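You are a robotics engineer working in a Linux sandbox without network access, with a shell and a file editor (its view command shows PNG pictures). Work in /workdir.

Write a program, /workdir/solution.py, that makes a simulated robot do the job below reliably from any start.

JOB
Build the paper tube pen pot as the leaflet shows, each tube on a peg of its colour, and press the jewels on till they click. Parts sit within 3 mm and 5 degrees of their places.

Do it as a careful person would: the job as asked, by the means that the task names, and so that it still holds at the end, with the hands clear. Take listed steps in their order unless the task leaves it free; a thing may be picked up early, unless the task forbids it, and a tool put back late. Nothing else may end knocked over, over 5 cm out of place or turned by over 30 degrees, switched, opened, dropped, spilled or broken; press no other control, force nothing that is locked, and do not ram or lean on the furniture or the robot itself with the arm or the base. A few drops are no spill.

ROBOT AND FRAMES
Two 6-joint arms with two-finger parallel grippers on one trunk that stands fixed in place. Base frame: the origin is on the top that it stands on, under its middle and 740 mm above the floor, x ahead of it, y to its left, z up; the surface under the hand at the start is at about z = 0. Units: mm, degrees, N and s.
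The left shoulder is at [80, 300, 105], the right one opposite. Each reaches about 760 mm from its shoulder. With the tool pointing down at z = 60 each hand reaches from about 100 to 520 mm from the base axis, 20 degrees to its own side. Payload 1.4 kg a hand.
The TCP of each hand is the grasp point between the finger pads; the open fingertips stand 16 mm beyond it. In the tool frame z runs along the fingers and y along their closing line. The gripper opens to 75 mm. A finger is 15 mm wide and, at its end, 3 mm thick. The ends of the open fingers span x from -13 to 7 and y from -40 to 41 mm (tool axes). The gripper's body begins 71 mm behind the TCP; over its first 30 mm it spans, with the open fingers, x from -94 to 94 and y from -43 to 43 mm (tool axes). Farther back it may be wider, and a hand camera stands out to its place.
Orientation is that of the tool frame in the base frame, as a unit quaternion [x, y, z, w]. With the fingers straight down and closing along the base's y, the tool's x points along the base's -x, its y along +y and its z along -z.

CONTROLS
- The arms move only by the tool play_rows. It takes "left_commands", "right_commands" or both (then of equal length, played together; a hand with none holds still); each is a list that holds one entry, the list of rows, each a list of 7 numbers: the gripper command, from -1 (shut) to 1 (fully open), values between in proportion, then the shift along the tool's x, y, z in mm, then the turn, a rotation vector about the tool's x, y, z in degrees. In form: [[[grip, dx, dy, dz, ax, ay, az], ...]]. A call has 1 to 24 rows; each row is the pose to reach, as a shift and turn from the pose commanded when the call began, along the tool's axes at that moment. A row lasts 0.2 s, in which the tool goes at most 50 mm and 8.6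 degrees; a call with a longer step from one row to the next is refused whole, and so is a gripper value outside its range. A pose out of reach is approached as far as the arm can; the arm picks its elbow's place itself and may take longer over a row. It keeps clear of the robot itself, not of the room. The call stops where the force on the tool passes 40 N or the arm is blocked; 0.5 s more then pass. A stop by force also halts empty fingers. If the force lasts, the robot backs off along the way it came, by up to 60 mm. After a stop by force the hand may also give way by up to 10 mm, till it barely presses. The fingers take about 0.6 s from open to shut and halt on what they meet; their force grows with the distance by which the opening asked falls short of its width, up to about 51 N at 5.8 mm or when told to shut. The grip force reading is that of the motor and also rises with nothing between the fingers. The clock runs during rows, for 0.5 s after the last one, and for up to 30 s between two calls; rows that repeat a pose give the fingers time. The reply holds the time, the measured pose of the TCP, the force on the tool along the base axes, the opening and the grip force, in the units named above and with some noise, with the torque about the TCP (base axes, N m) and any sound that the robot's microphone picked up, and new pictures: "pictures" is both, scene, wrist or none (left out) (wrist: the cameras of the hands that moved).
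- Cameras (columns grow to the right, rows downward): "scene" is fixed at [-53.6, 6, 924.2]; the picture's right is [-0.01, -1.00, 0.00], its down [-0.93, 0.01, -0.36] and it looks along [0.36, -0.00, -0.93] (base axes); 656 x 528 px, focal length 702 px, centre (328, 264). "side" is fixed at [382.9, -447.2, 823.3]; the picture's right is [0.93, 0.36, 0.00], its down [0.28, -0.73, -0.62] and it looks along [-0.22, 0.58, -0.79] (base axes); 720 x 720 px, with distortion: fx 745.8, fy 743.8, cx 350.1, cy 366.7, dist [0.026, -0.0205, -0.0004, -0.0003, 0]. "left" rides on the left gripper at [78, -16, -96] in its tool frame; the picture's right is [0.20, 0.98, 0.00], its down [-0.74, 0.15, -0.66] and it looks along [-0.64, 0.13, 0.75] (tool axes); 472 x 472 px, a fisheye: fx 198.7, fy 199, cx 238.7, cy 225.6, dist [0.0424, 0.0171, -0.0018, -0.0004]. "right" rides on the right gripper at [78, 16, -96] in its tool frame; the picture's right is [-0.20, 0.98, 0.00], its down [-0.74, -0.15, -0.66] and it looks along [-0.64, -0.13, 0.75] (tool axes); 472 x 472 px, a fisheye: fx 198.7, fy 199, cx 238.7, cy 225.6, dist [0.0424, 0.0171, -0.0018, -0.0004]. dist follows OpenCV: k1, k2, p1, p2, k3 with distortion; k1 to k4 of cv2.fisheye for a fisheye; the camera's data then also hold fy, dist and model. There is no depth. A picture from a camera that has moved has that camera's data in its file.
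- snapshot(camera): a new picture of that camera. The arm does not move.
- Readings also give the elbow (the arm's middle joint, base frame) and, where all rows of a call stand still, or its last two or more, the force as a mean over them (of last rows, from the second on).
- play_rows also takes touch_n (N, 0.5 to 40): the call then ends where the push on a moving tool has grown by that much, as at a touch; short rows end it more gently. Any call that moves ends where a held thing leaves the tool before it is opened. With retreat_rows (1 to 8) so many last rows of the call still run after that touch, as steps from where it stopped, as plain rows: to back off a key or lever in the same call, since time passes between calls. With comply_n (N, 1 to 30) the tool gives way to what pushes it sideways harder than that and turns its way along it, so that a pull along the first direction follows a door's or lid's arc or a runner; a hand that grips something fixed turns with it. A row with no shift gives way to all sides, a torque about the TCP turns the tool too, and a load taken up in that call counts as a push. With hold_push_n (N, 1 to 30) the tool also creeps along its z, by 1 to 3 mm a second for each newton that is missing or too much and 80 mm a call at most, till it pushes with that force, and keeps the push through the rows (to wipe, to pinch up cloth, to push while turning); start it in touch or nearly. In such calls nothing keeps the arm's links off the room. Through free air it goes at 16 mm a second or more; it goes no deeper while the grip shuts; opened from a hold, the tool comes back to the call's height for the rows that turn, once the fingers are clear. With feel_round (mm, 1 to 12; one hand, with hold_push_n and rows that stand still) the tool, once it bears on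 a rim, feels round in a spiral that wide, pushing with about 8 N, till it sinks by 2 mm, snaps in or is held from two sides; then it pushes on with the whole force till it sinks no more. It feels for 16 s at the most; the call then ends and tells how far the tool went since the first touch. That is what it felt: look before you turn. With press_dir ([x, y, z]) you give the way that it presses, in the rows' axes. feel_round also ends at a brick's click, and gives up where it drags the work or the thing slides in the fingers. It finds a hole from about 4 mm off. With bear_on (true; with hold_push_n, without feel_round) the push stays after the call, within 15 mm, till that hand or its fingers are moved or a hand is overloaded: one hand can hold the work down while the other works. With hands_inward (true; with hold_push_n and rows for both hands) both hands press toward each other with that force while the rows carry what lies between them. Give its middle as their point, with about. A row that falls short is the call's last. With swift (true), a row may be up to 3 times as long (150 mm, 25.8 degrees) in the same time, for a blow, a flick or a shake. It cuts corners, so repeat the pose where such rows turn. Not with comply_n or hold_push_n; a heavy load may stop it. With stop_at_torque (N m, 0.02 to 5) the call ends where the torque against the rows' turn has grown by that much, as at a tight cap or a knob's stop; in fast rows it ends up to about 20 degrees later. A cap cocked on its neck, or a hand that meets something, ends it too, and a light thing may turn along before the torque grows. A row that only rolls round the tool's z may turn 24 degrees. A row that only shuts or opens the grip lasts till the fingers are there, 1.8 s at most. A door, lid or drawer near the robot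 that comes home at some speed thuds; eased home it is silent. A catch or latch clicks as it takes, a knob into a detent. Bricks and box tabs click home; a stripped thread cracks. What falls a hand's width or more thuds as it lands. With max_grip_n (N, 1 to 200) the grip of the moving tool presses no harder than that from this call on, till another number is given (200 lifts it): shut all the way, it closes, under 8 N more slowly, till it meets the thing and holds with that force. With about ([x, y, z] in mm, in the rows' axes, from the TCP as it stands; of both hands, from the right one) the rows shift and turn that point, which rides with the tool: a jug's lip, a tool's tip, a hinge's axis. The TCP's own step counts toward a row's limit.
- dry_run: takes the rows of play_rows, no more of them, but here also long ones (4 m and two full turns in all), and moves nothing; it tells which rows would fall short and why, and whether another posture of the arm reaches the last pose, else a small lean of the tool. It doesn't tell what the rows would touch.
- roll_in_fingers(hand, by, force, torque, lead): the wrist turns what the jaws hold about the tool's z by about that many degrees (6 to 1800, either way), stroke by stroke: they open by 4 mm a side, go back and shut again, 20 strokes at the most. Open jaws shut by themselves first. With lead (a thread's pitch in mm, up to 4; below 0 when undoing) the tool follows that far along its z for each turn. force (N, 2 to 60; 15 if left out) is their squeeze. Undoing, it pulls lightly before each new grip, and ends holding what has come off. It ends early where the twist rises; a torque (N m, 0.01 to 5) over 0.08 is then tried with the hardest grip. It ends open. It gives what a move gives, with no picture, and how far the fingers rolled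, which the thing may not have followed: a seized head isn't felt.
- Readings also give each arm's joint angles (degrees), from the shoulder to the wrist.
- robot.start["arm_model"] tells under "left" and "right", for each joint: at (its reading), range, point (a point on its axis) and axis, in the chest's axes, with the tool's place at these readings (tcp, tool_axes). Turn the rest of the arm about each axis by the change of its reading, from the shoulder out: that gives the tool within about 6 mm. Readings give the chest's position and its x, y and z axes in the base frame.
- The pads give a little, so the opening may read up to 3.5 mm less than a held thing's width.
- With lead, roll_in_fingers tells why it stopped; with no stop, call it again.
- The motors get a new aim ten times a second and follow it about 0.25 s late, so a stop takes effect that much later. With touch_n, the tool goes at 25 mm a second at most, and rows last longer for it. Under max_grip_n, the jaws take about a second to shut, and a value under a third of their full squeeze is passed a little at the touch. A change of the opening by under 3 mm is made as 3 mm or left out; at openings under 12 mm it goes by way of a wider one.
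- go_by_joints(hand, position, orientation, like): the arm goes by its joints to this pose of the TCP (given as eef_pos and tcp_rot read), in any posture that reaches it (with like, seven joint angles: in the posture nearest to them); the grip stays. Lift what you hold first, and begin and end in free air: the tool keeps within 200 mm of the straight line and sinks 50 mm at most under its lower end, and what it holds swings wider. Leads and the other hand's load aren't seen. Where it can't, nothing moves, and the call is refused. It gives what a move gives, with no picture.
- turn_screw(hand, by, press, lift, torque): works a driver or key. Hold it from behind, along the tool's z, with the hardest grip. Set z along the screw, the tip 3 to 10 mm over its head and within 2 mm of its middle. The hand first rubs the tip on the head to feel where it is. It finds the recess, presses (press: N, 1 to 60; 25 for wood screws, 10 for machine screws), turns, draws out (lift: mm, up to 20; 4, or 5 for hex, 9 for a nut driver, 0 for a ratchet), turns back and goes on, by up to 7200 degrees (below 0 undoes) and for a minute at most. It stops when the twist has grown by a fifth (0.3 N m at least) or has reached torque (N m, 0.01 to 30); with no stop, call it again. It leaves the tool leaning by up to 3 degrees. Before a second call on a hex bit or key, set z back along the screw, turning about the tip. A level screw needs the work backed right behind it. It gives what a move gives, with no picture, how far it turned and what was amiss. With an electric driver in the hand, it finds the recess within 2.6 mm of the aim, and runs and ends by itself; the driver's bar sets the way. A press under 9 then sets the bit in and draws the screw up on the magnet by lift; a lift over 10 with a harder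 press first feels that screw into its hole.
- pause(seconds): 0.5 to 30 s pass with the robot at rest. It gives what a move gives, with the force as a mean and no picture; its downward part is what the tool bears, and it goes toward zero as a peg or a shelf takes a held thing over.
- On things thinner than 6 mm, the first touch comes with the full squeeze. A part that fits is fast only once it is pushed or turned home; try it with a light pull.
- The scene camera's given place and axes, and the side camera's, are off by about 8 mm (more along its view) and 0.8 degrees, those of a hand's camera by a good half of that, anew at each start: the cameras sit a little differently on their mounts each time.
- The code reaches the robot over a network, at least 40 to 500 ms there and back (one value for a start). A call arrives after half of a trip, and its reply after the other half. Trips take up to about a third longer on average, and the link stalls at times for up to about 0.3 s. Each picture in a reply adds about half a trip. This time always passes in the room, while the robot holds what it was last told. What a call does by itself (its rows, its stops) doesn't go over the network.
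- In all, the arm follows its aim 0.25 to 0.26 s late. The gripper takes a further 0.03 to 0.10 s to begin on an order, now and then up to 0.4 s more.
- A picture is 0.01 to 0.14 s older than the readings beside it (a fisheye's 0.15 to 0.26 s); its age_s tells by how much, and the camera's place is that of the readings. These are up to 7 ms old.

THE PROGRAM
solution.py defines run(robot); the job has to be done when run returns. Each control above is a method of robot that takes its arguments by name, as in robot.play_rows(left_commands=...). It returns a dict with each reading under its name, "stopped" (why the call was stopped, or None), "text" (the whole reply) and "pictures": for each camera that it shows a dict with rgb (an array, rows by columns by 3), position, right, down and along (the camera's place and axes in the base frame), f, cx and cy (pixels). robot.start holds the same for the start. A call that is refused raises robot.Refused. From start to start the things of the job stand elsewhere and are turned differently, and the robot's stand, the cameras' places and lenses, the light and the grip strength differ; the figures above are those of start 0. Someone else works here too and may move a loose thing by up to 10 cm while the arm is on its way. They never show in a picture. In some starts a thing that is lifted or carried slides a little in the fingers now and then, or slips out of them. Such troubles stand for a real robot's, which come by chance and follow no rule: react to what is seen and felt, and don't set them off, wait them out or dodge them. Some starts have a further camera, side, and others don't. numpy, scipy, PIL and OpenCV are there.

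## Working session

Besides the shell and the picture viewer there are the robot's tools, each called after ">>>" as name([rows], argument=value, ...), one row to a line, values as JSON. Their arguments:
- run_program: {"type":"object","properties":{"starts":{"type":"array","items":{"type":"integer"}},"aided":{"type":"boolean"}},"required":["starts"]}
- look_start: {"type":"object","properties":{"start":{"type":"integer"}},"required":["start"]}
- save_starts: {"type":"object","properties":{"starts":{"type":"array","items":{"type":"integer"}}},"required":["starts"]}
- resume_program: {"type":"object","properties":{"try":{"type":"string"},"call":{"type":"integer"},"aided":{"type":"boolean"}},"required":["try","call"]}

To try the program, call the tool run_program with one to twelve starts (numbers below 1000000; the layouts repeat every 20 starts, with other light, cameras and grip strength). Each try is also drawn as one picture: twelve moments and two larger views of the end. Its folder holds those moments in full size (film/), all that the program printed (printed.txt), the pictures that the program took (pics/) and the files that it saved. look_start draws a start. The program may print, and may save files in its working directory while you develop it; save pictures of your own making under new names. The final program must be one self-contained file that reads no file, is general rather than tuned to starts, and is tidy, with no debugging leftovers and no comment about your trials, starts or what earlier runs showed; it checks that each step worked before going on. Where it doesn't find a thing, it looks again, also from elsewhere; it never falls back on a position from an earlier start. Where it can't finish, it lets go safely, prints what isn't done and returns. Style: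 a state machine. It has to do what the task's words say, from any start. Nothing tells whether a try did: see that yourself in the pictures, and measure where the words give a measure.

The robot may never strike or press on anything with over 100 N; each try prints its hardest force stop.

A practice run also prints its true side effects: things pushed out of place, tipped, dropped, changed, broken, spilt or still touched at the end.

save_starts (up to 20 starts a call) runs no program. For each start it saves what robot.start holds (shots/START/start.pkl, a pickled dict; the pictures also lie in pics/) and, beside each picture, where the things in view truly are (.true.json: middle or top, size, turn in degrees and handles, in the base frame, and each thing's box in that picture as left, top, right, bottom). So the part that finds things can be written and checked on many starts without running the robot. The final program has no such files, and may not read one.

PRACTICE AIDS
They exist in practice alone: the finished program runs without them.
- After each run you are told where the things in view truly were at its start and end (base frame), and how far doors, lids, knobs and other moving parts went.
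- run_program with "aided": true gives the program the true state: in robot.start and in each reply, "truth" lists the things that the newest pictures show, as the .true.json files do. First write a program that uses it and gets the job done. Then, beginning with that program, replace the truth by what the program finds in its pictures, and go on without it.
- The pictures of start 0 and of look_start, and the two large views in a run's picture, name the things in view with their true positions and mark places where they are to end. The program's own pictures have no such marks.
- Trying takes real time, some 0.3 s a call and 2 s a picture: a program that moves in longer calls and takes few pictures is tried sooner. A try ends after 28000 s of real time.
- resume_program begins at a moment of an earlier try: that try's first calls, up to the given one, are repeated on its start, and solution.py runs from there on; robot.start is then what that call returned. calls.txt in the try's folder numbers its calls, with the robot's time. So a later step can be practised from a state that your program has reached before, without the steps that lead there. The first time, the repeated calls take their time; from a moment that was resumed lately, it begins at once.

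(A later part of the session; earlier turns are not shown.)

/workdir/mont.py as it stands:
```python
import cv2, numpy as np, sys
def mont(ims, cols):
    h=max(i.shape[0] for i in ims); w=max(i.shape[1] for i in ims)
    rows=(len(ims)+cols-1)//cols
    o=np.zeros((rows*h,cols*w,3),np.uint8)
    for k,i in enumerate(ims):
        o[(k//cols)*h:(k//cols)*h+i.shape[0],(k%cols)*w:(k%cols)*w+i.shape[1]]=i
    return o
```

View /workdir/v/a.png

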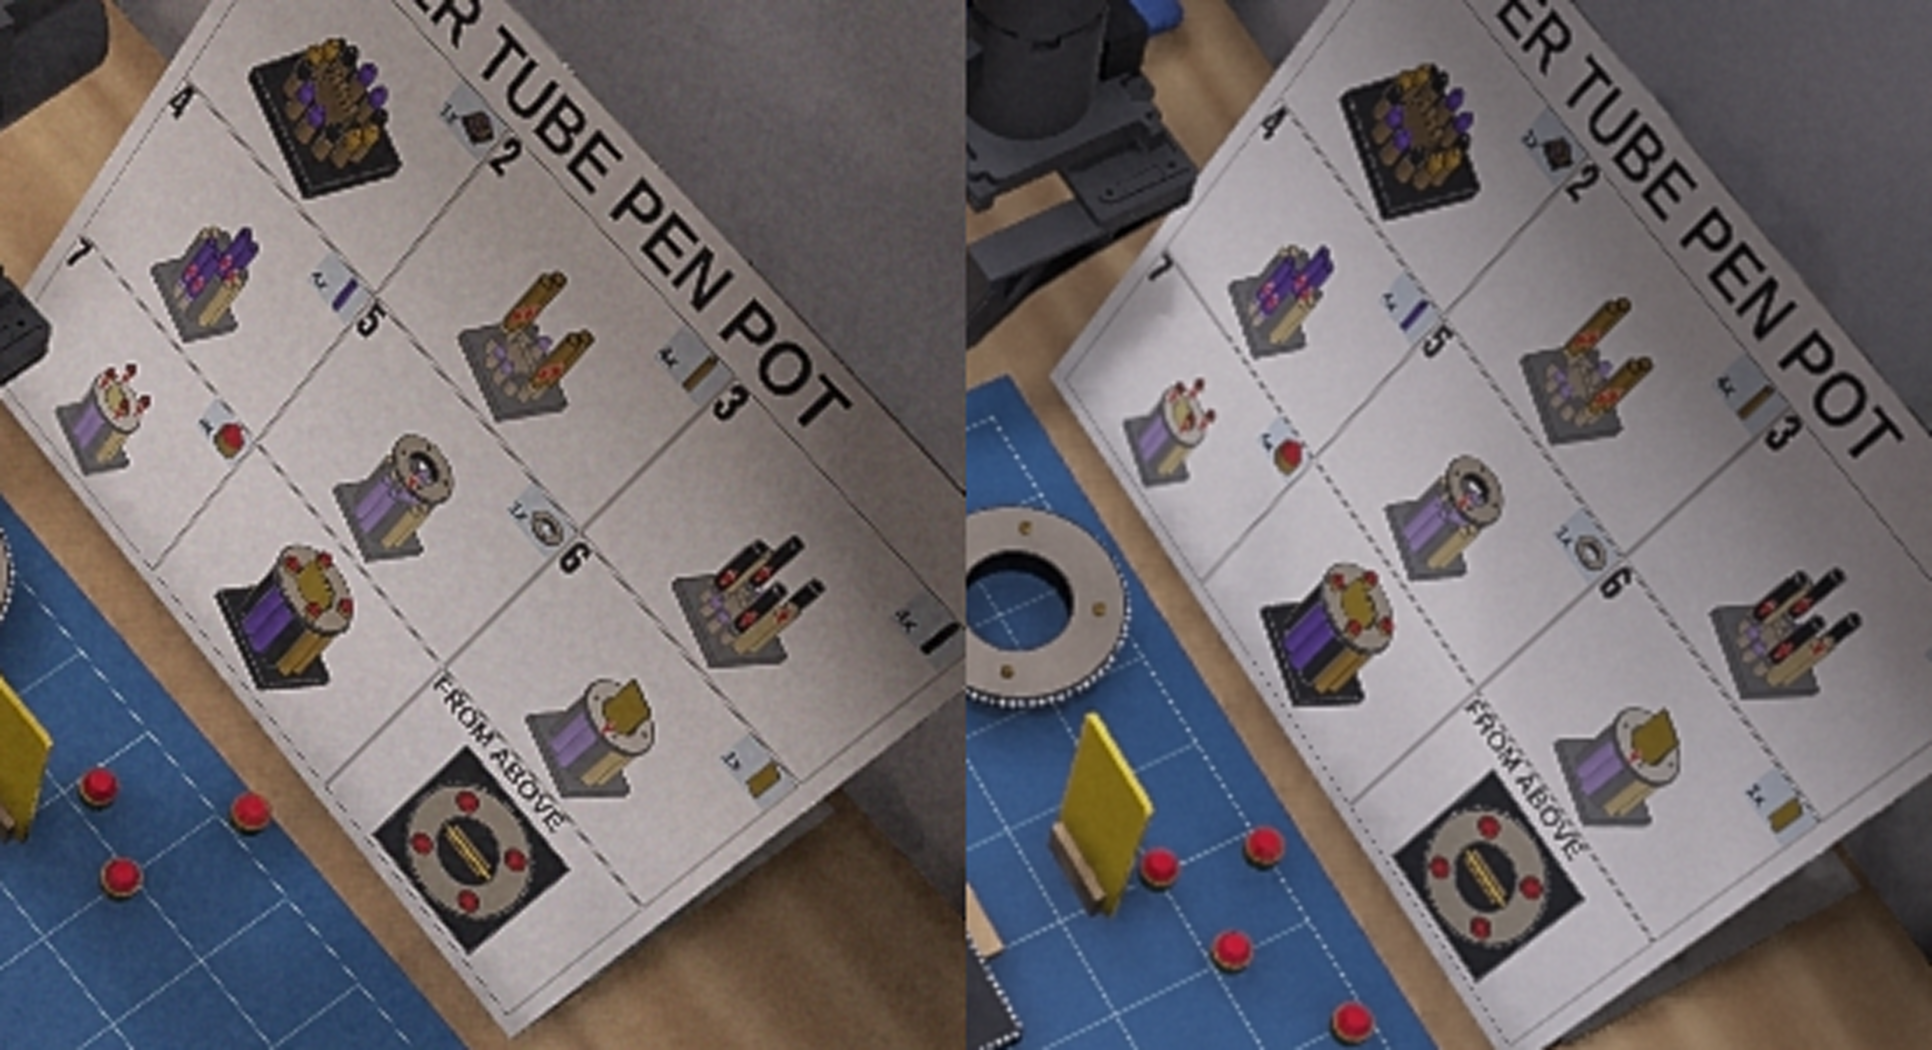

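>>> look_start(start=7)

```text
time_s: 0.0
left_eef_pos: [399.6, 297.7, 115.3]
left_tcp_rot: [-0.001, 1.0, -0.002, 0.004]
left_contact_force: [0.3, -0.7, -0.4]
left_ft_torque: [0.0, 0.0, 0.02]
left_opening: 75.1
left_grip_force: 0.0
left_joint angles: [0.3, 24.6, 0.0, 76.7, 78.3, 89.8, 0.4]
left_elbow: [189.8, 299.0, 344.9]
right_eef_pos: [307.3, -298.1, 180.5]
right_tcp_rot: [0.003, 0.969, 0.002, 0.247]
right_contact_force: [0.0, 0.0, 0.5]
right_ft_torque: [-0.01, 0.0, 0.0]
right_opening: 75.1
right_grip_force: 0.0
right_joint angles: [0.4, -20.9, 0.0, 110.6, 61.6, 90.1, 0.7]
right_elbow: [-14.0, -299.8, 352.1]
chest position: [-0.2, -0.0, 105.0]
chest axes: [[1.0, 0.0, 0.0], [0.0, 1.0, 0.0], [0.0, 0.0, 1.0]]
pictures: runs/002_start7/pics/000_scene.png, runs/002_start7/pics/000_right.png, runs/002_start7/pics/000_left.png, runs/002_start7/pics/000_side.png
```

View /workdir/runs/002_start7/pics/000_scene.png

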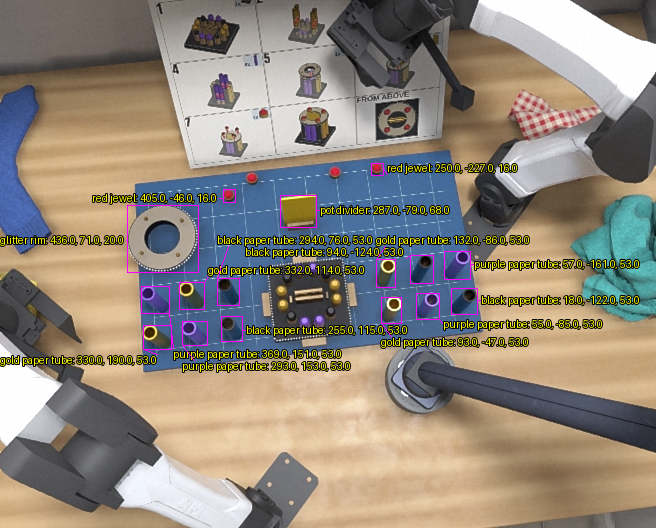

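View /workdir/runs/002_start7/pics/000_side.png

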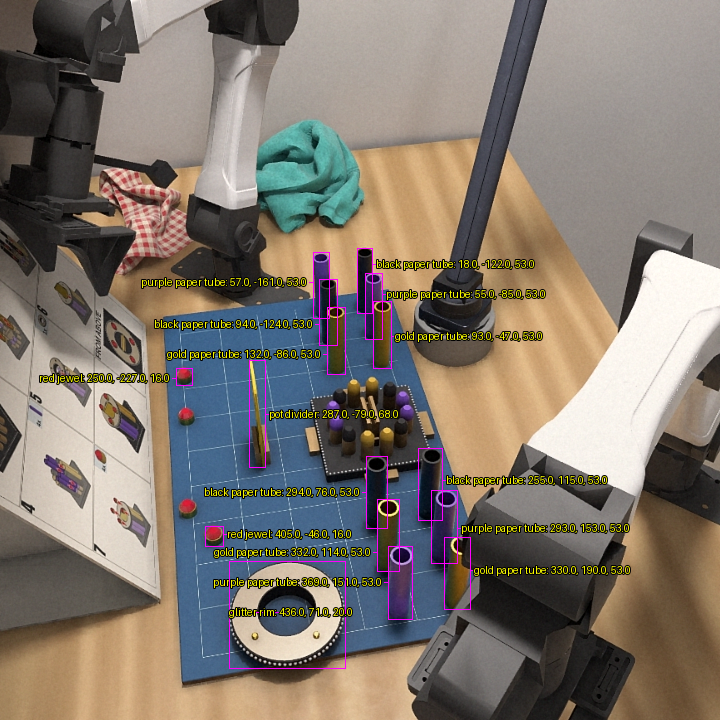

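```bash
cd /workdir; cat > lib0.py <<'E'
import numpy as np, cv2
from scipy.spatial.transform import Rotation as Rot
def rv(v): return Rot.from_rotvec(np.asarray(v,float),degrees=True).as_matrix()
def tov(R): return Rot.from_matrix(R).as_rotvec(degrees=True)
def qm(q): return Rot.from_quat(q).as_matrix()
DOWN=np.diag([-1.,1.,-1.])
def tool_rot(yaw,pitch=0.,side=0.):
    return rv([0,0,yaw])@rv([0,-pitch,0])@rv([side,0,0])@DOWN
class Kin:
    def __init__(s,m,chest):
        k=[0,1,3,4,5,6]
        s.at=np.array(m['at'])[k]; s.rng=np.array(m['range'])[k]
        s.pt=np.array(m['point'])[k]+chest; s.ax=np.array(m['axis'])[k]
        s.ax/=np.linalg.norm(s.ax,axis=1)[:,None]
        s.tcp=np.array(m['tcp'])+chest; s.R=Rot.from_matrix(np.array(m['tool_axes']).T).as_matrix()
    def fk(s,q,full=False):
        R=np.eye(3); t=np.zeros(3); P=[];A=[]
        for i in range(6):
            P.append(R@s.pt[i]+t); A.append(R@s.ax[i])
            Ri=cv2.Rodrigues(s.ax[i]*np.radians(q[i]-s.at[i]))[0]
            t=t+R@(s.pt[i]-Ri@s.pt[i]); R=R@Ri
        if full: return R@s.tcp+t,R@s.R,np.array(P),np.array(A)
        return R@s.tcp+t,R@s.R
    def ik(s,p,R,q=None):
        q=np.array(s.at if q is None else q,float)
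        for it in range(60):
            pp,RR,P,A=s.fk(q,True)
            e=np.r_[p-pp,200*cv2.Rodrigues(R@RR.T)[0].ravel()]
            if np.linalg.norm(e)<0.05: return q,True
            J=np.vstack([np.cross(A,pp-P).T,200*A.T])
            d=np.degrees(np.linalg.solve(J.T@J+20*np.eye(6),J.T@e))
            q=q+d*min(1,20/np.abs(d).max())
        return q,False
    def margin(s,q): return np.minimum(q-s.rng[:,0],s.rng[:,1]-q)
E
python3 -c "
from lib0 import *
import pickle
st=pickle.load(open('shots/0/start.pkl','rb'))
K=Kin(st['arm_model']['left'],np.array(st['chest position']))
print('min pitch for 2deg margin')
print('    ',[r for r in range(150,601,50)])
for z in range(20,281,20):
    o=[]
    for r in range(150,601,50):
        b=None
        for p in range(0,80,2):
            q,ok=K.ik(np.array([60+r,300,z]),tool_rot(0,p))
            if ok and K.margin(q).min()>2: b=p;break
        o.append(b)
    print(z,o)
"
```

```text
min pitch for 2deg margin
     [150, 200, 250, 300, 350, 400, 450, 500, 550, 600]
20 [0, 0, 0, 0, 0, 0, 0, 8, 20, 32]
40 [0, 0, 0, 0, 0, 0, 0, 10, 22, 32]
60 [0, 0, 0, 0, 0, 0, 2, 12, 24, 34]
80 [0, 0, 0, 0, 0, 0, 6, 14, 26, 36]
100 [0, 0, 0, 0, 0, 0, 8, 16, 28, 38]
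120 [0, 0, 0, 0, 0, 4, 10, 20, 30, 40]
140 [0, 0, 0, 0, 2, 6, 14, 22, 32, 42]
160 [0, 0, 0, 0, 4, 10, 16, 24, 34, 44]
180 [8, 4, 4, 6, 8, 14, 20, 28, 38, 46]
200 [16, 10, 8, 10, 12, 16, 22, 30, 40, 50]
220 [22, 16, 14, 14, 16, 20, 26, 34, 42, 52]
240 [26, 20, 18, 18, 20, 24, 30, 36, 46, 54]
260 [32, 26, 22, 22, 24, 28, 32, 40, 48, 58]
280 [36, 30, 28, 26, 28, 32, 36, 44, 52, 60]
```

```bash
cd /workdir; cat > ex.py <<'E'
from lib0 import *
import pickle
class Arm:
    def __init__(s,robot,name):
        s.r=robot; s.n=name; s.last=robot.start
        s.p,s.R=s.meas(); s.g=1.0; s.log=[]
    def meas(s,r=None):
        r=r or s.last
        return np.array(r[s.n+'_eef_pos']),qm(r[s.n+'_tcp_rot'])
    def show(s,tag=''):
        p,R=s.meas(); r=s.last; n=s.n
        print(f"{tag} t={r['time_s']:.1f} {n} p={p.round(1)} err={(p-s.p).round(1)} rot={tov(R@s.R.T).round(1)} F={r[n+'_contact_force']} T={r[n+'_ft_torque']} op={r[n+'_opening']} gf={r[n+'_grip_force']} q={r[n+'_joint angles']} stop={r['stopped']}")
    def joints(s,p,R):
        s.last=s.r.go_by_joints(hand=s.n,position=[float(x) for x in p],orientation=[float(x) for x in Rot.from_matrix(R).as_quat()])
        s.p,s.R=np.array(p,float),R; s.show('J'); return s.last
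    def go(s,p=None,R=None,g=None,step=30,hold=0,pictures='none',tag='',**kw):
        p=s.p if p is None else np.array(p,float); R=s.R if R is None else R
        if g is not None: s.g=g
        d=s.R.T@(p-s.p); w=tov(s.R.T@R)
        n=int(max(1,np.ceil(np.linalg.norm(d)/step),np.ceil(np.linalg.norm(w)/7)))
        rows=[[s.g,*(d*k/n),*(w*k/n)] for k in range(1,n+1)]
        rows+=[rows[-1]]*hold
        rows=[[float(x) for x in r] for r in rows]
        s.last=s.r.play_rows(**{s.n+'_commands':[rows]},pictures=pictures,**kw)
        s.p,s.R=p,R; s.show(tag); s.log.append(s.last)
        return s.last
E
cat > solution.py <<'E'
import sys,os
sys.path.insert(0,'/workdir')
from ex import *
def run(robot):
    print(os.getcwd())
    L=Arm(robot,'left'); R=Arm(robot,'right')
    L.show(); 
    r=L.go(pictures='wrist'); print(r['text'])
    L.joints([380,290,190],tool_rot(0,20))
    L.go(g=0,hold=3,pictures='wrist')
    L.go(g=-1,hold=3,pictures='wrist')
    L.go([330,240,200],tool_rot(-15,20),g=1,hold=1,pictures='both')
    L.go([230,60,180],tool_rot(-55,15),g=1,hold=1,pictures='both')
    L.go([225,35,140],tool_rot(-58,0),g=1,hold=1,pictures='both')
    L.go([240,0,110],tool_rot(-58,0),g=-1,hold=3,pictures='both')
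    robot.snapshot(camera='side')
    L.go([240,20,150],tool_rot(-58,0),g=1)
    for k in range(6):
        L.go(L.p+[1,0,0])
    for k in range(6):
        L.go(L.p+[-1,0,0])
    for k in range(6):
        L.go(L.p+[0,1,0])
    for k in range(6):
        L.go(L.p+[0,-1,0])
    for k in range(6):
        L.go(L.p+[0,0,1])
    for k in range(6):
        L.go(L.p+[0,0,-1])
    L.go([290,130,180],tool_rot(-35,15))
    L.go([400,200,150],tool_rot(-20,10))
    L.go([420,190,70],tool_rot(-20,10),pictures='wrist')
    L.go([400,200,150],tool_rot(-20,10))
    L.go([380,290,190],tool_rot(0,20))
E
```

```text
(no output)
```

>>> run_program(starts=[0], aided=true)

```text
start 0: the program ran to its end; ended at 64 s after 51 calls; force stops 0; side effects: none; picture: runs/003_start0/film.png
truly, at the start (base frame, mm): gold paper tube middle [254.0, 215.0, 53.0], turned -90.0 degrees; black paper tube middle [199.0, 162.0, 53.0], turned -90.0 degrees; purple paper tube middle [199.0, -121.0, 53.0], turned -90.0 degrees; purple paper tube middle [254.0, 268.0, 53.0], turned -90.0 degrees; black paper tube middle [254.0, -121.0, 53.0], turned -90.0 degrees; gold paper tube middle [199.0, 268.0, 53.0], turned -90.0 degrees; gold paper tube middle [199.0, -68.0, 53.0], turned -90.0 degrees; black paper tube middle [199.0, -174.0, 53.0], turned -90.0 degrees; purple paper tube middle [254.0, -174.0, 53.0], turned -90.0 degrees; purple paper tube middle [199.0, 215.0, 53.0], turned -90.0 degrees; black paper tube middle [254.0, 162.0, 53.0], turned -90.0 degrees; gold paper tube middle [254.0, -68.0, 53.0], turned -90.0 degrees; glitter rim middle [393.0, 200.0, 20.0], turned -102.0 degrees; pot divider middle [359.0, 47.0, 68.0], turned -90.0 degrees; red jewel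 middle [406.0, 107.0, 16.0], turned -178.0 degrees; red jewel middle [452.0, -35.0, 16.0], turned 99.0 degrees
truly, at the end (base frame, mm): gold paper tube middle [254.0, 215.0, 53.0], turned -90.0 degrees; black paper tube middle [199.0, 162.0, 53.0], turned -90.0 degrees; purple paper tube middle [199.0, -121.0, 53.0], turned -90.0 degrees; purple paper tube middle [254.0, 268.0, 53.0], turned -90.0 degrees; black paper tube middle [254.0, -121.0, 53.0], turned -90.0 degrees; gold paper tube middle [199.0, 268.0, 53.0], turned -90.0 degrees; gold paper tube middle [199.0, -68.0, 53.0], turned -90.0 degrees; black paper tube middle [199.0, -174.0, 53.0], turned -90.0 degrees; purple paper tube middle [254.0, -174.0, 53.0], turned -90.0 degrees; purple paper tube middle [199.0, 215.0, 53.0], turned -90.0 degrees; black paper tube middle [254.0, 162.0, 53.0], turned -90.0 degrees; gold paper tube middle [254.0, -68.0, 53.0], turned -90.0 degrees; glitter rim middle [393.0, 200.0, 20.0], turned -102.0 degrees; pot divider middle [359.0, 47.0, 68.0], turned -90.0 degrees; red jewel middle [406.0, 107.0, 16.0], turned -178.0 degrees; red jewel middle [452.0, -35.0, 16.0], turned 99.0 degrees
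-0.9, 1.2, -1.3] T=[-0.03, 0.02, 0.0] op=74.5 gf=0.1 q=[57.3, 24.6, 0.0, 67.8, 87.6, 90.0, -0.7] stop=None
 t=47.9 left p=[240.1  19.9 155.6] err=[ 0.1 -0.1  0.6] rot=[0. 0. 0.] F=[-0.6, 1.2, -1.0] T=[-0.03, -0.02, 0.0] op=74.5 gf=0.2 q=[57.4, 24.6, 0.0, 67.5, 87.9, 90.0, -0.7] stop=None
 t=48.9 left p=[240.   20.2 155.1] err=[ 0.   0.2 -0.9] rot=[0.2 0.  0. ] F=[-0.5, 1.0, -1.0] T=[0.01, -0.01, 0.01] op=74.5 gf=0.0 q=[57.4, 24.6, 0.0, 67.7, 87.8, 90.0, -0.7] stop=None
 t=50.0 left p=[240.1  20.2 155.2] err=[0.1 0.2 0.2] rot=[0.2 0.  0. ] F=[-0.8, 0.0, -1.1] T=[0.0, -0.02, 0.03] op=74.5 gf=0.1 q=[57.3, 24.6, 0.0, 67.7, 87.8, 90.0, -0.7] stop=None
 t=51.0 left p=[239.8  20.4 153.7] err=[-0.2  0.4 -0.3] rot=[0.2 0.1 0. ] F=[0.2, 0.0, -0.2] T=[0.01, -0.02, 0.0] op=74.5 gf=0.1 q=[57.3, 24.5, 0.0, 68.1, 87.6, 90.0, -0.7] stop=None
 t=52.0 left p=[239.8  20.5 153.7] err=[-0.2  0.5  0.7] rot=[0.2 0.1 0. ] F=[0.8, -1.8, 0.9] T=[-0.03, 0.0, 0.03] op=74.5 gf=0.1 q=[57.3, 24.5, 0.0, 68.1, 87.6, 90.0, -0.7] stop=None
 t=53.1 left p=[239.5  20.5 152.2] err=[-0.5  0.5  0.2] rot=[ 0.2  0.1 -0.2] F=[0.2, -1.4, 0.9] T=[0.01, -0.01, -0.03] op=74.5 gf=0.1 q=[57.4, 24.4, 0.0, 68.6, 87.1, 90.0, -0.7] stop=None
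 t=54.1 left p=[240.3  20.7 150.9] err=[ 0.3  0.7 -0.1] rot=[0.2 0.  0. ] F=[0.3, -0.3, 0.8] T=[-0.01, 0.0, 0.03] op=74.5 gf=0.0 q=[57.3, 24.4, 0.0, 69.0, 86.8, 90.0, -0.7] stop=None
 t=55.2 left p=[239.9  20.4 150.9] err=[-0.1  0.4  0.9] rot=[0.2 0.  0. ] F=[-0.6, 0.7, 0.6] T=[0.02, 0.0, 0.0] op=74.5 gf=0.0 q=[57.4, 24.4, 0.0, 69.0, 86.8, 90.0, -0.7] stop=None
 t=57.0 left p=[290.1 130.8 180. ] err=[0.1 0.8 0. ] rot=[ 0.3  0.1 -0.2] F=[1.5, -1.1, 0.1] T=[0.0, -0.01, 0.01] op=74.5 gf=0.1 q=[36.5, 0.2, 0.0, 91.1, 74.0, 90.6, 1.3] stop=None
 t=58.9 left p=[400.4 200.  149.9] err=[ 0.4  0.  -0.1] rot=[ 0.1 -0.4  0. ] F=[-2.1, 0.7, -1.4] T=[-0.04, -0.03, 0.0] op=74.5 gf=0.1 q=[16.6, 19.0, 0.0, 75.7, 75.0, 89.6, -3.3] stop=None
 t=60.4 left p=[420.4 189.8  70. ] err=[ 0.4 -0.2  0. ] rot=[-0.  -0.2 -0.1] F=[-0.2, 0.2, -0.4] T=[0.0, -0.01, -0.01] op=74.5 gf=0.0 q=[17.1, 24.0, 0.0, 87.0, 58.8, 89.6, -2.9] stop=None
 t=62.0 left p=[399.5 199.6 148.8] err=[-0.5 -0.4 -1.2] rot=[ 0.1 -0.   0.1] F=[-0.5, -1.3, 0.3] T=[-0.01, 0.05, 0.0] op=74.5 gf=0.1 q=[16.7, 19.1, 0.0, 75.8, 75.1, 89.5, -3.2] stop=None
 t=64.0 left p=[379.7 289.4 190.1] err=[-0.3 -0.6  0.1] rot=[ 0.2 -0.1 -0.2] F=[1.8, -0.7, 0.6] T=[-0.03, 0.03, 0.0] op=74.5 gf=0.1 q=[2.0, 3.1, 0.0, 86.3, 70.5, 90.8, 1.8] stop=None
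```

```bash
cd /workdir; ls runs/003_start0 runs/003_start0/pics | tr '\n' ' '; head -50 runs/003_start0/printed.txt | cut -c1-200; python3 -c "
import cv2,glob
from mont import mont
fs=sorted(glob.glob('runs/003_start0/pics/*_left.png'))
print(fs)
cv2.imwrite('v/a.png',mont([cv2.imread(f) for f in fs[1:]],4))
"
```

```text
runs/003_start0: calls.txt film film.png pics printed.txt solution.py  runs/003_start0/pics: 000_left.json 000_left.png 000_right.json 000_right.png 000_scene.json 000_scene.png 000_side.json 000_side.png 001_left.json 001_left.png 003_left.json 003_left.png 004_left.json 004_left.png 006_left.json 006_left.png 006_scene.json 006_scene.png 007_left.json 007_left.png 007_scene.json 007_scene.png 008_left.json 008_left.png 008_scene.json 008_scene.png 009_left.json 009_left.png 009_scene.json 009_scene.png 010_side.json 010_side.png 058_left.json 058_left.png /workdir/runs/003_start0
 t=0.0 left p=[399.  297.9 124.1] err=[0. 0. 0.] rot=[0. 0. 0.] F=[0.4, -0.6, 0.0] T=[-0.01, 0.0, 0.01] op=75.0 gf=0.0 q=[0.2, 24.7, 0.0, 74.6, 80.5, 89.9, 0.4] stop=None
 t=0.9 left p=[399.  297.8 124.2] err=[ 0.  -0.1  0.1] rot=[0. 0. 0.] F=[0.3, 0.0, -0.1] T=[0.02, 0.0, 0.01] op=75.0 gf=0.1 q=[0.2, 24.7, 0.0, 74.6, 80.5, 89.9, 0.4] stop=None
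time_s: 0.9
left_eef_pos: [399.0, 297.8, 124.2]
left_tcp_rot: [-0.001, 1.0, -0.001, 0.002]
left_contact_force: [0.3, 0.0, -0.1]
left_mean force: [-0.03, -0.11, -0.13]
left_ft_torque: [0.02, 0.0, 0.01]
left_opening: 75.0
left_grip_force: 0.1
left_joint angles: [0.2, 24.7, 0.0, 74.6, 80.5, 89.9, 0.4]
left_elbow: [190.1, 299.0, 345.0]
right_eef_pos: [397.6, -297.7, 131.5]
right_tcp_rot: [0.001, 1.0, 0.002, -0.002]
right_contact_force: [-0.5, 0.1, 0.1]
right_mean force: [-0.19, -0.1, 0.27]
right_ft_torque: [0.0, 0.0, 0.0]
right_opening: 75.0
right_grip_force: 0.2
right_joint angles: [0.3, 25.0, 0.0, 72.6, 82.6, 89.8, 0.4]
right_elbow: [191.0, -298.9, 343.9]
left joints allow a turn about the tool's z of: [120.0, -120.0]
chest position: [0.1, -0.1, 105.0]
chest axes: [[1.0, 0.0, 0.0], [0.0, 1.0, 0.0], [0.0, 0.0, 1.0]]
J t=2.4 left p=[380.1 290.5 189.4] err=[ 0.1  0.5 -0.6] rot=[-0.1  0.3 -0.1] F=[0.3, -0.3, -0.5] T=[-0.02, 0.0, 0.01] op=75.0 gf=0.1 q=[1.7, 3.5, 0.0, 86.1, 70.7, 90.5, 1.5] stop=None
 t=4.2 left p=[379.7 290.2 190.2] err=[-0.3  0.2  0.2] rot=[-0.1 -0.  -0.1] F=[1.5, -0.8, 0.4] T=[0.0, -0.01, 0.01] op=38.0 gf=0.0 q=[1.7, 3.1, 0.0, 86.4, 70.4, 90.4, 1.5] stop=None
 t=6.3 left p=[379.8 290.4 190.1] err=[-0.2  0.4  0.1] rot=[-0.1 -0.  -0.1] F=[-0.3, 0.4, 0.1] T=[0.04, 0.03, 0.01] op=0.0 gf=39.6 q=[1.7, 3.1, 0.0, 86.4, 70.4, 90.4, 1.5] stop=None
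 t=8.1 left p=[330.2 240.8 200.3] err=[0.2 0.8 0.3] rot=[-0.3 -0.3  0.5] F=[0.9, -0.2, 0.6] T=[0.01, 0.04, -0.01] op=74.8 gf=0.1 q=[12.1, -5.8, 0.0, 92.7, 72.9, 89.0, -2.2] stop=None
 t=10.9 left p=[229.5  59.9 180.3] err=[-0.5 -0.1  0.3] rot=[-0.2  0.1  0.1] F=[-0.8, 0.9, 0.3] T=[-0.01, 0.0, 0.05] op=74.8 gf=0.1 q=[54.7, 1.6, 0.0, 89.6, 73.7, 89.8, -0.2] stop=None
 t=12.9 left p=[225.2  35.  140.4] err=[0.2 0.  0.4] rot=[-0.1  0.1  0.2] F=[0.1, 1.3, -0.9] T=[0.0, 0.03, 0.0] op=74.8 gf=0.0 q=[58.0, 18.8, 0.0, 79.1, 82.0, 89.9, 0.2] stop=None
 t=15.1 left p=[238.9  -0.4 109.9] err=[-1.1 -0.4 -0.1] rot=[-0.2 -0.   0. ] F=[-0.7, 0.2, 0.0] T=[0.0, 0.03, -0.02] op=0.0 gf=35.1 q=[59.0, 27.2, 0.0, 74.1, 78.4, 89.9, 1.1] stop=None
 t=17.3 left p=[239.1  19.1 148.9] err=[-0.9 -0.9 -1.1] rot=[0.2 0.1 0.1] F=[-0.3, 0.7, 0.2] T=[-0.02, 0.0, 0.0] op=74.5 gf=0.0 q=[57.5, 24.5, 0.0, 69.2, 86.5, 90.0, -0.4] stop=None
 t=18.3 left p=[240.6  19.3 150.1] err=[-0.4 -0.7  0.1] rot=[0.  0.  0.2] F=[-1.1, 1.6, -0.9] T=[-0.01, 0.0, -0.01] op=74.5 gf=0.0 q=[57.3, 24.6, 0.0, 68.9, 86.6, 90.0, -0.5] stop=None
 t=19.4 left p=[241.3  18.9 150. ] err=[-0.7 -1.1  0. ] rot=[0.  0.  0.2] F=[-0.6, 0.7, -0.2] T=[0.03, 0.01, -0.01] op=74.5 gf=0.0 q=[57.3, 24.7, 0.0, 68.6, 86.7, 90.0, -0.6] stop=None
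 t=20.4 left p=[242.1  19.4 150.4] err=[-0.9 -0.6  0.4] rot=[0.  0.  0.2] F=[-1.3, 0.3, -1.5] T=[-0.02, 0.0, -0.01] op=74.5 gf=0.1 q=[57.1, 24.7, 0.0, 68.6, 86.7, 90.0, -0.7] stop=None
 t=21.5 left p=[243.4  19.2 149.5] err=[-0.6 -0.8 -0.5] rot=[0.2 0.  0.2] F=[0.6, 0.9, -0.2] T=[0.01, -0.03, -0.01] op=74.5 gf=0.1 q=[57.0, 25.0, 0.0, 68.4, 86.7, 90.0, -0.9] stop=None
 t=22.5 left p=[244.5  19.4 149.4] err=[-0.5 -0.6 -0.6] rot=[0.2 0.  0.2] F=[-1.4, 0.9, -1.2] T=[-0.01, 0.02, 0.06] op=74.5 gf=0.1 q=[56.8, 25.1, 0.0, 68.2, 86.8, 90.0, -1.0] stop=None
 t=23.6 left p=[245.4  20.  149.6] err=[-0.6  0.  -0.4] rot=[0.  0.  0.2] F=[0.2, -0.5, -0.5] T=[0.02, 0.0, 0.0] op=74.5 gf=0.1 q=[56.7, 25.1, 0.0, 68.2, 86.7, 90.0, -1.1] stop=None
 t=24.6 left p=[245.4  20.  149.6] err=[ 0.4  0.  -0.4] rot=[0.  0.  0.2] F=[-0.6, 0.6, -0.9] T=[0.05, -0.01, 0.02] op=74.5 gf=0.1 q=[56.7, 25.1, 0.0, 68.2, 86.7, 90.0, -1.1] stop=None
 t=25.7 left p=[244.6  19.3 149.8] err=[ 0.6 -0.7 -0.2] rot=[0.  0.  0.1] F=[-0.5, 0.3, 0.9] T=[-0.04, 0.04, 0.0] op=74.5 gf=0.0 q=[56.8, 25.1, 0.0, 68.2, 86.7, 90.0, -1.1] stop=None
 t=26.7 left p=[243.   20.1 149.6] err=[ 0.   0.1 -0.4] rot=[0.2 0.1 0. ] F=[1.5, -2.0, 1.2] T=[-0.04, -0.01, 0.01] op=74.5 gf=0.0 q=[57.0, 24.9, 0.0, 68.5, 86.8, 90.0, -1.0] stop=None
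 t=27.8 left p=[242.8  19.8 149.5] err=[ 0.8 -0.2 -0.5] rot=[0.2 0.1 0. ] F=[-0.1, -0.8, 0.4] T=[0.0, 0.01, -0.04] op=74.5 gf=0.0 q=[57.0, 24.9, 0.0, 68.5, 86.8, 90.0, -1.0] stop=None
 t=28.8 left p=[241.4  20.7 149.4] err=[ 0.4  0.7 -0.6] rot=[0.2 0.1 0. ] F=[0.7, -1.3, 1.8] T=[0.0, -0.01, 0.02] op=74.5 gf=0.0 q=[57.1, 24.5, 0.0, 69.1, 86.6, 90.0, -0.9] stop=None
 t=29.9 left p=[240.4  20.7 149.9] err=[ 0.4  0.7 -0.1] rot=[0.2 0.1 0. ] F=[0.4, -1.2, 0.5] T=[-0.03, 0.03, 0.02] op=74.5 gf=0.0 q=[57.3, 24.4, 0.0, 69.2, 86.6, 90.0, -0.8] stop=None
 t=30.9 left p=[240.4  20.7 149.9] err=[ 0.4 -0.3 -0.1] rot=[0.2 0.1 0. ] F=[1.1, 0.5, 0.6] T=[0.04, -0.04, 0.0] op=74.5 gf=0.1 q=[57.3, 24.4, 0.0, 69.2, 86.6, 90.0, -0.8] stop=None
 t=32.0 left p=[240.4  21.9 149.6] err=[ 0.4 -0.1 -0.4] rot=[0.2 0.1 0. ] F=[0.7, 0.6, -0.4] T=[0.03, -0.03, 0.0] op=74.5 gf=0.2 q=[57.2, 24.2, 0.0, 69.5, 86.6, 90.0, -0.8] stop=None
 t=33.0 left p=[239.9  22.9 149.2] err=[-0.1 -0.1 -0.8] rot=[0.2 0.1 0.1] F=[0.1, 0.8, 0.0] T=[-0.02, 0.05, 0.0] op=74.5 gf=0.0 q=[57.1, 23.9, 0.0, 70.0, 86.4, 90.0, -0.8] stop=None
 t=34.1 left p=[239.6  24.1 150. ] err=[-0.4  0.1  0. ] rot=[0.2 0.1 0.1] F=[-0.2, -1.1, 0.0] T=[-0.01, 0.01, -0.03] op=74.5 gf=0.0 q=[57.0, 23.7, 0.0, 70.2, 86.4, 90.0, -0.8] stop=None
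 t=35.1 left p=[239.6  24.1 150. ] err=[-0.4 -0.9  0. ] rot=[0.2 0.1 0.1] F=[-0.1, -0.9, 0.9] T=[0.03, 0.01, 0.0] op=74.5 gf=0.0 q=[57.0, 23.7, 0.0, 70.2, 86.4, 90.0, -0.8] stop=None
['runs/003_start0/pics/000_left.png', 'runs/003_start0/pics/001_left.png', 'runs/003_start0/pics/003_left.png', 'runs/003_start0/pics/004_left.png', 'runs/003_start0/pics/006_left.png', 'runs/003_start0/pics/007_left.png', 'runs/003_start0/pics/008_left.png', 'runs/003_start0/pics/009_left.png', 'runs/003_start0/pics/058_left.png']
```

View /workdir/v/a.png

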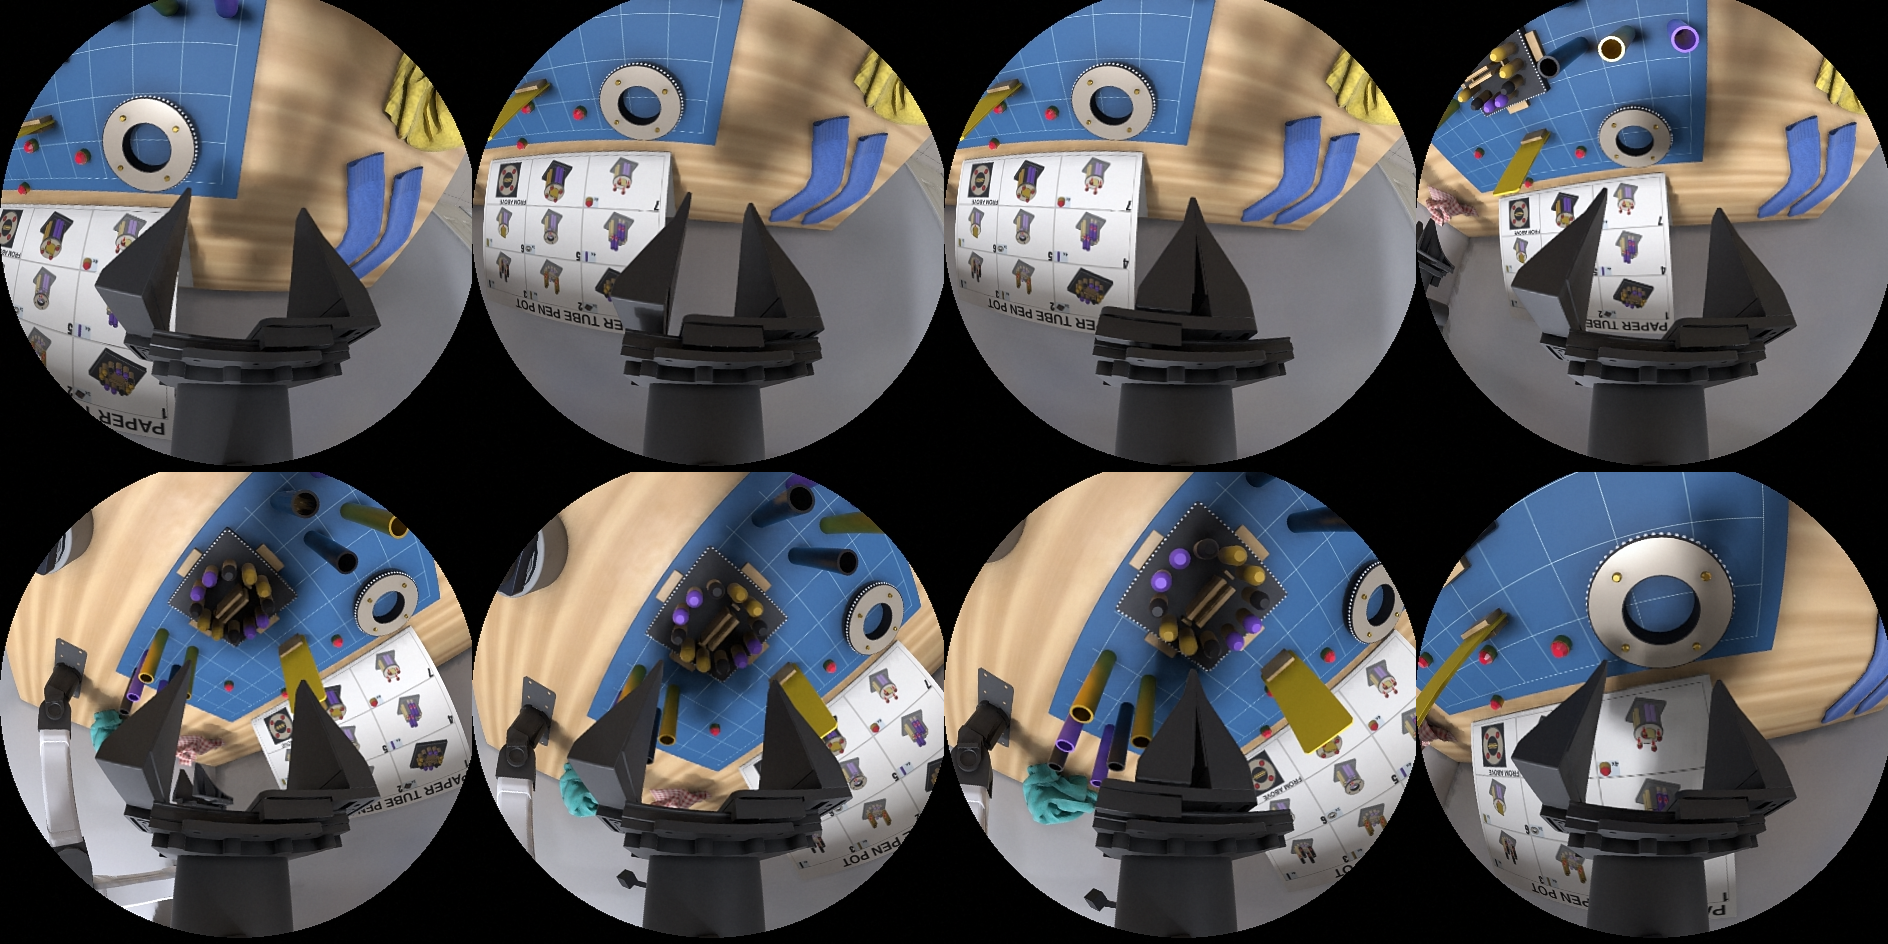

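```bash
cd /workdir; python3 -c "
import cv2,glob
from mont import mont
d='runs/003_start0/pics/'
a=cv2.resize(cv2.imread(d+'009_left.png')[20:260,130:370],None,fx=4,fy=4,interpolation=cv2.INTER_CUBIC)
b=cv2.resize(cv2.imread(d+'058_left.png')[20:260,100:340],None,fx=4,fy=4,interpolation=cv2.INTER_CUBIC)
import numpy as np
g=lambda i:(255*(i/255.)**0.7).astype(np.uint8)
cv2.imwrite('v/a.png',g(mont([a,b],2)))
cv2.imwrite('v/b.png',g(mont([cv2.imread(d+'010_side.png'),cv2.imread(d+'009_scene.png')],2)))
"; grep -n . runs/003_start0/calls.txt | head -12
```

```text
1:1 0.9 s play_rows
2:2 2.4 s go_by_joints
3:3 4.2 s play_rows
4:4 6.3 s play_rows
5:5 8.1 s play_rows
6:6 10.9 s play_rows
7:7 12.9 s play_rows
8:8 15.1 s play_rows
9:9 15.8 s snapshot
10:10 17.3 s play_rows
11:11 18.3 s play_rows
12:12 19.4 s play_rows
```

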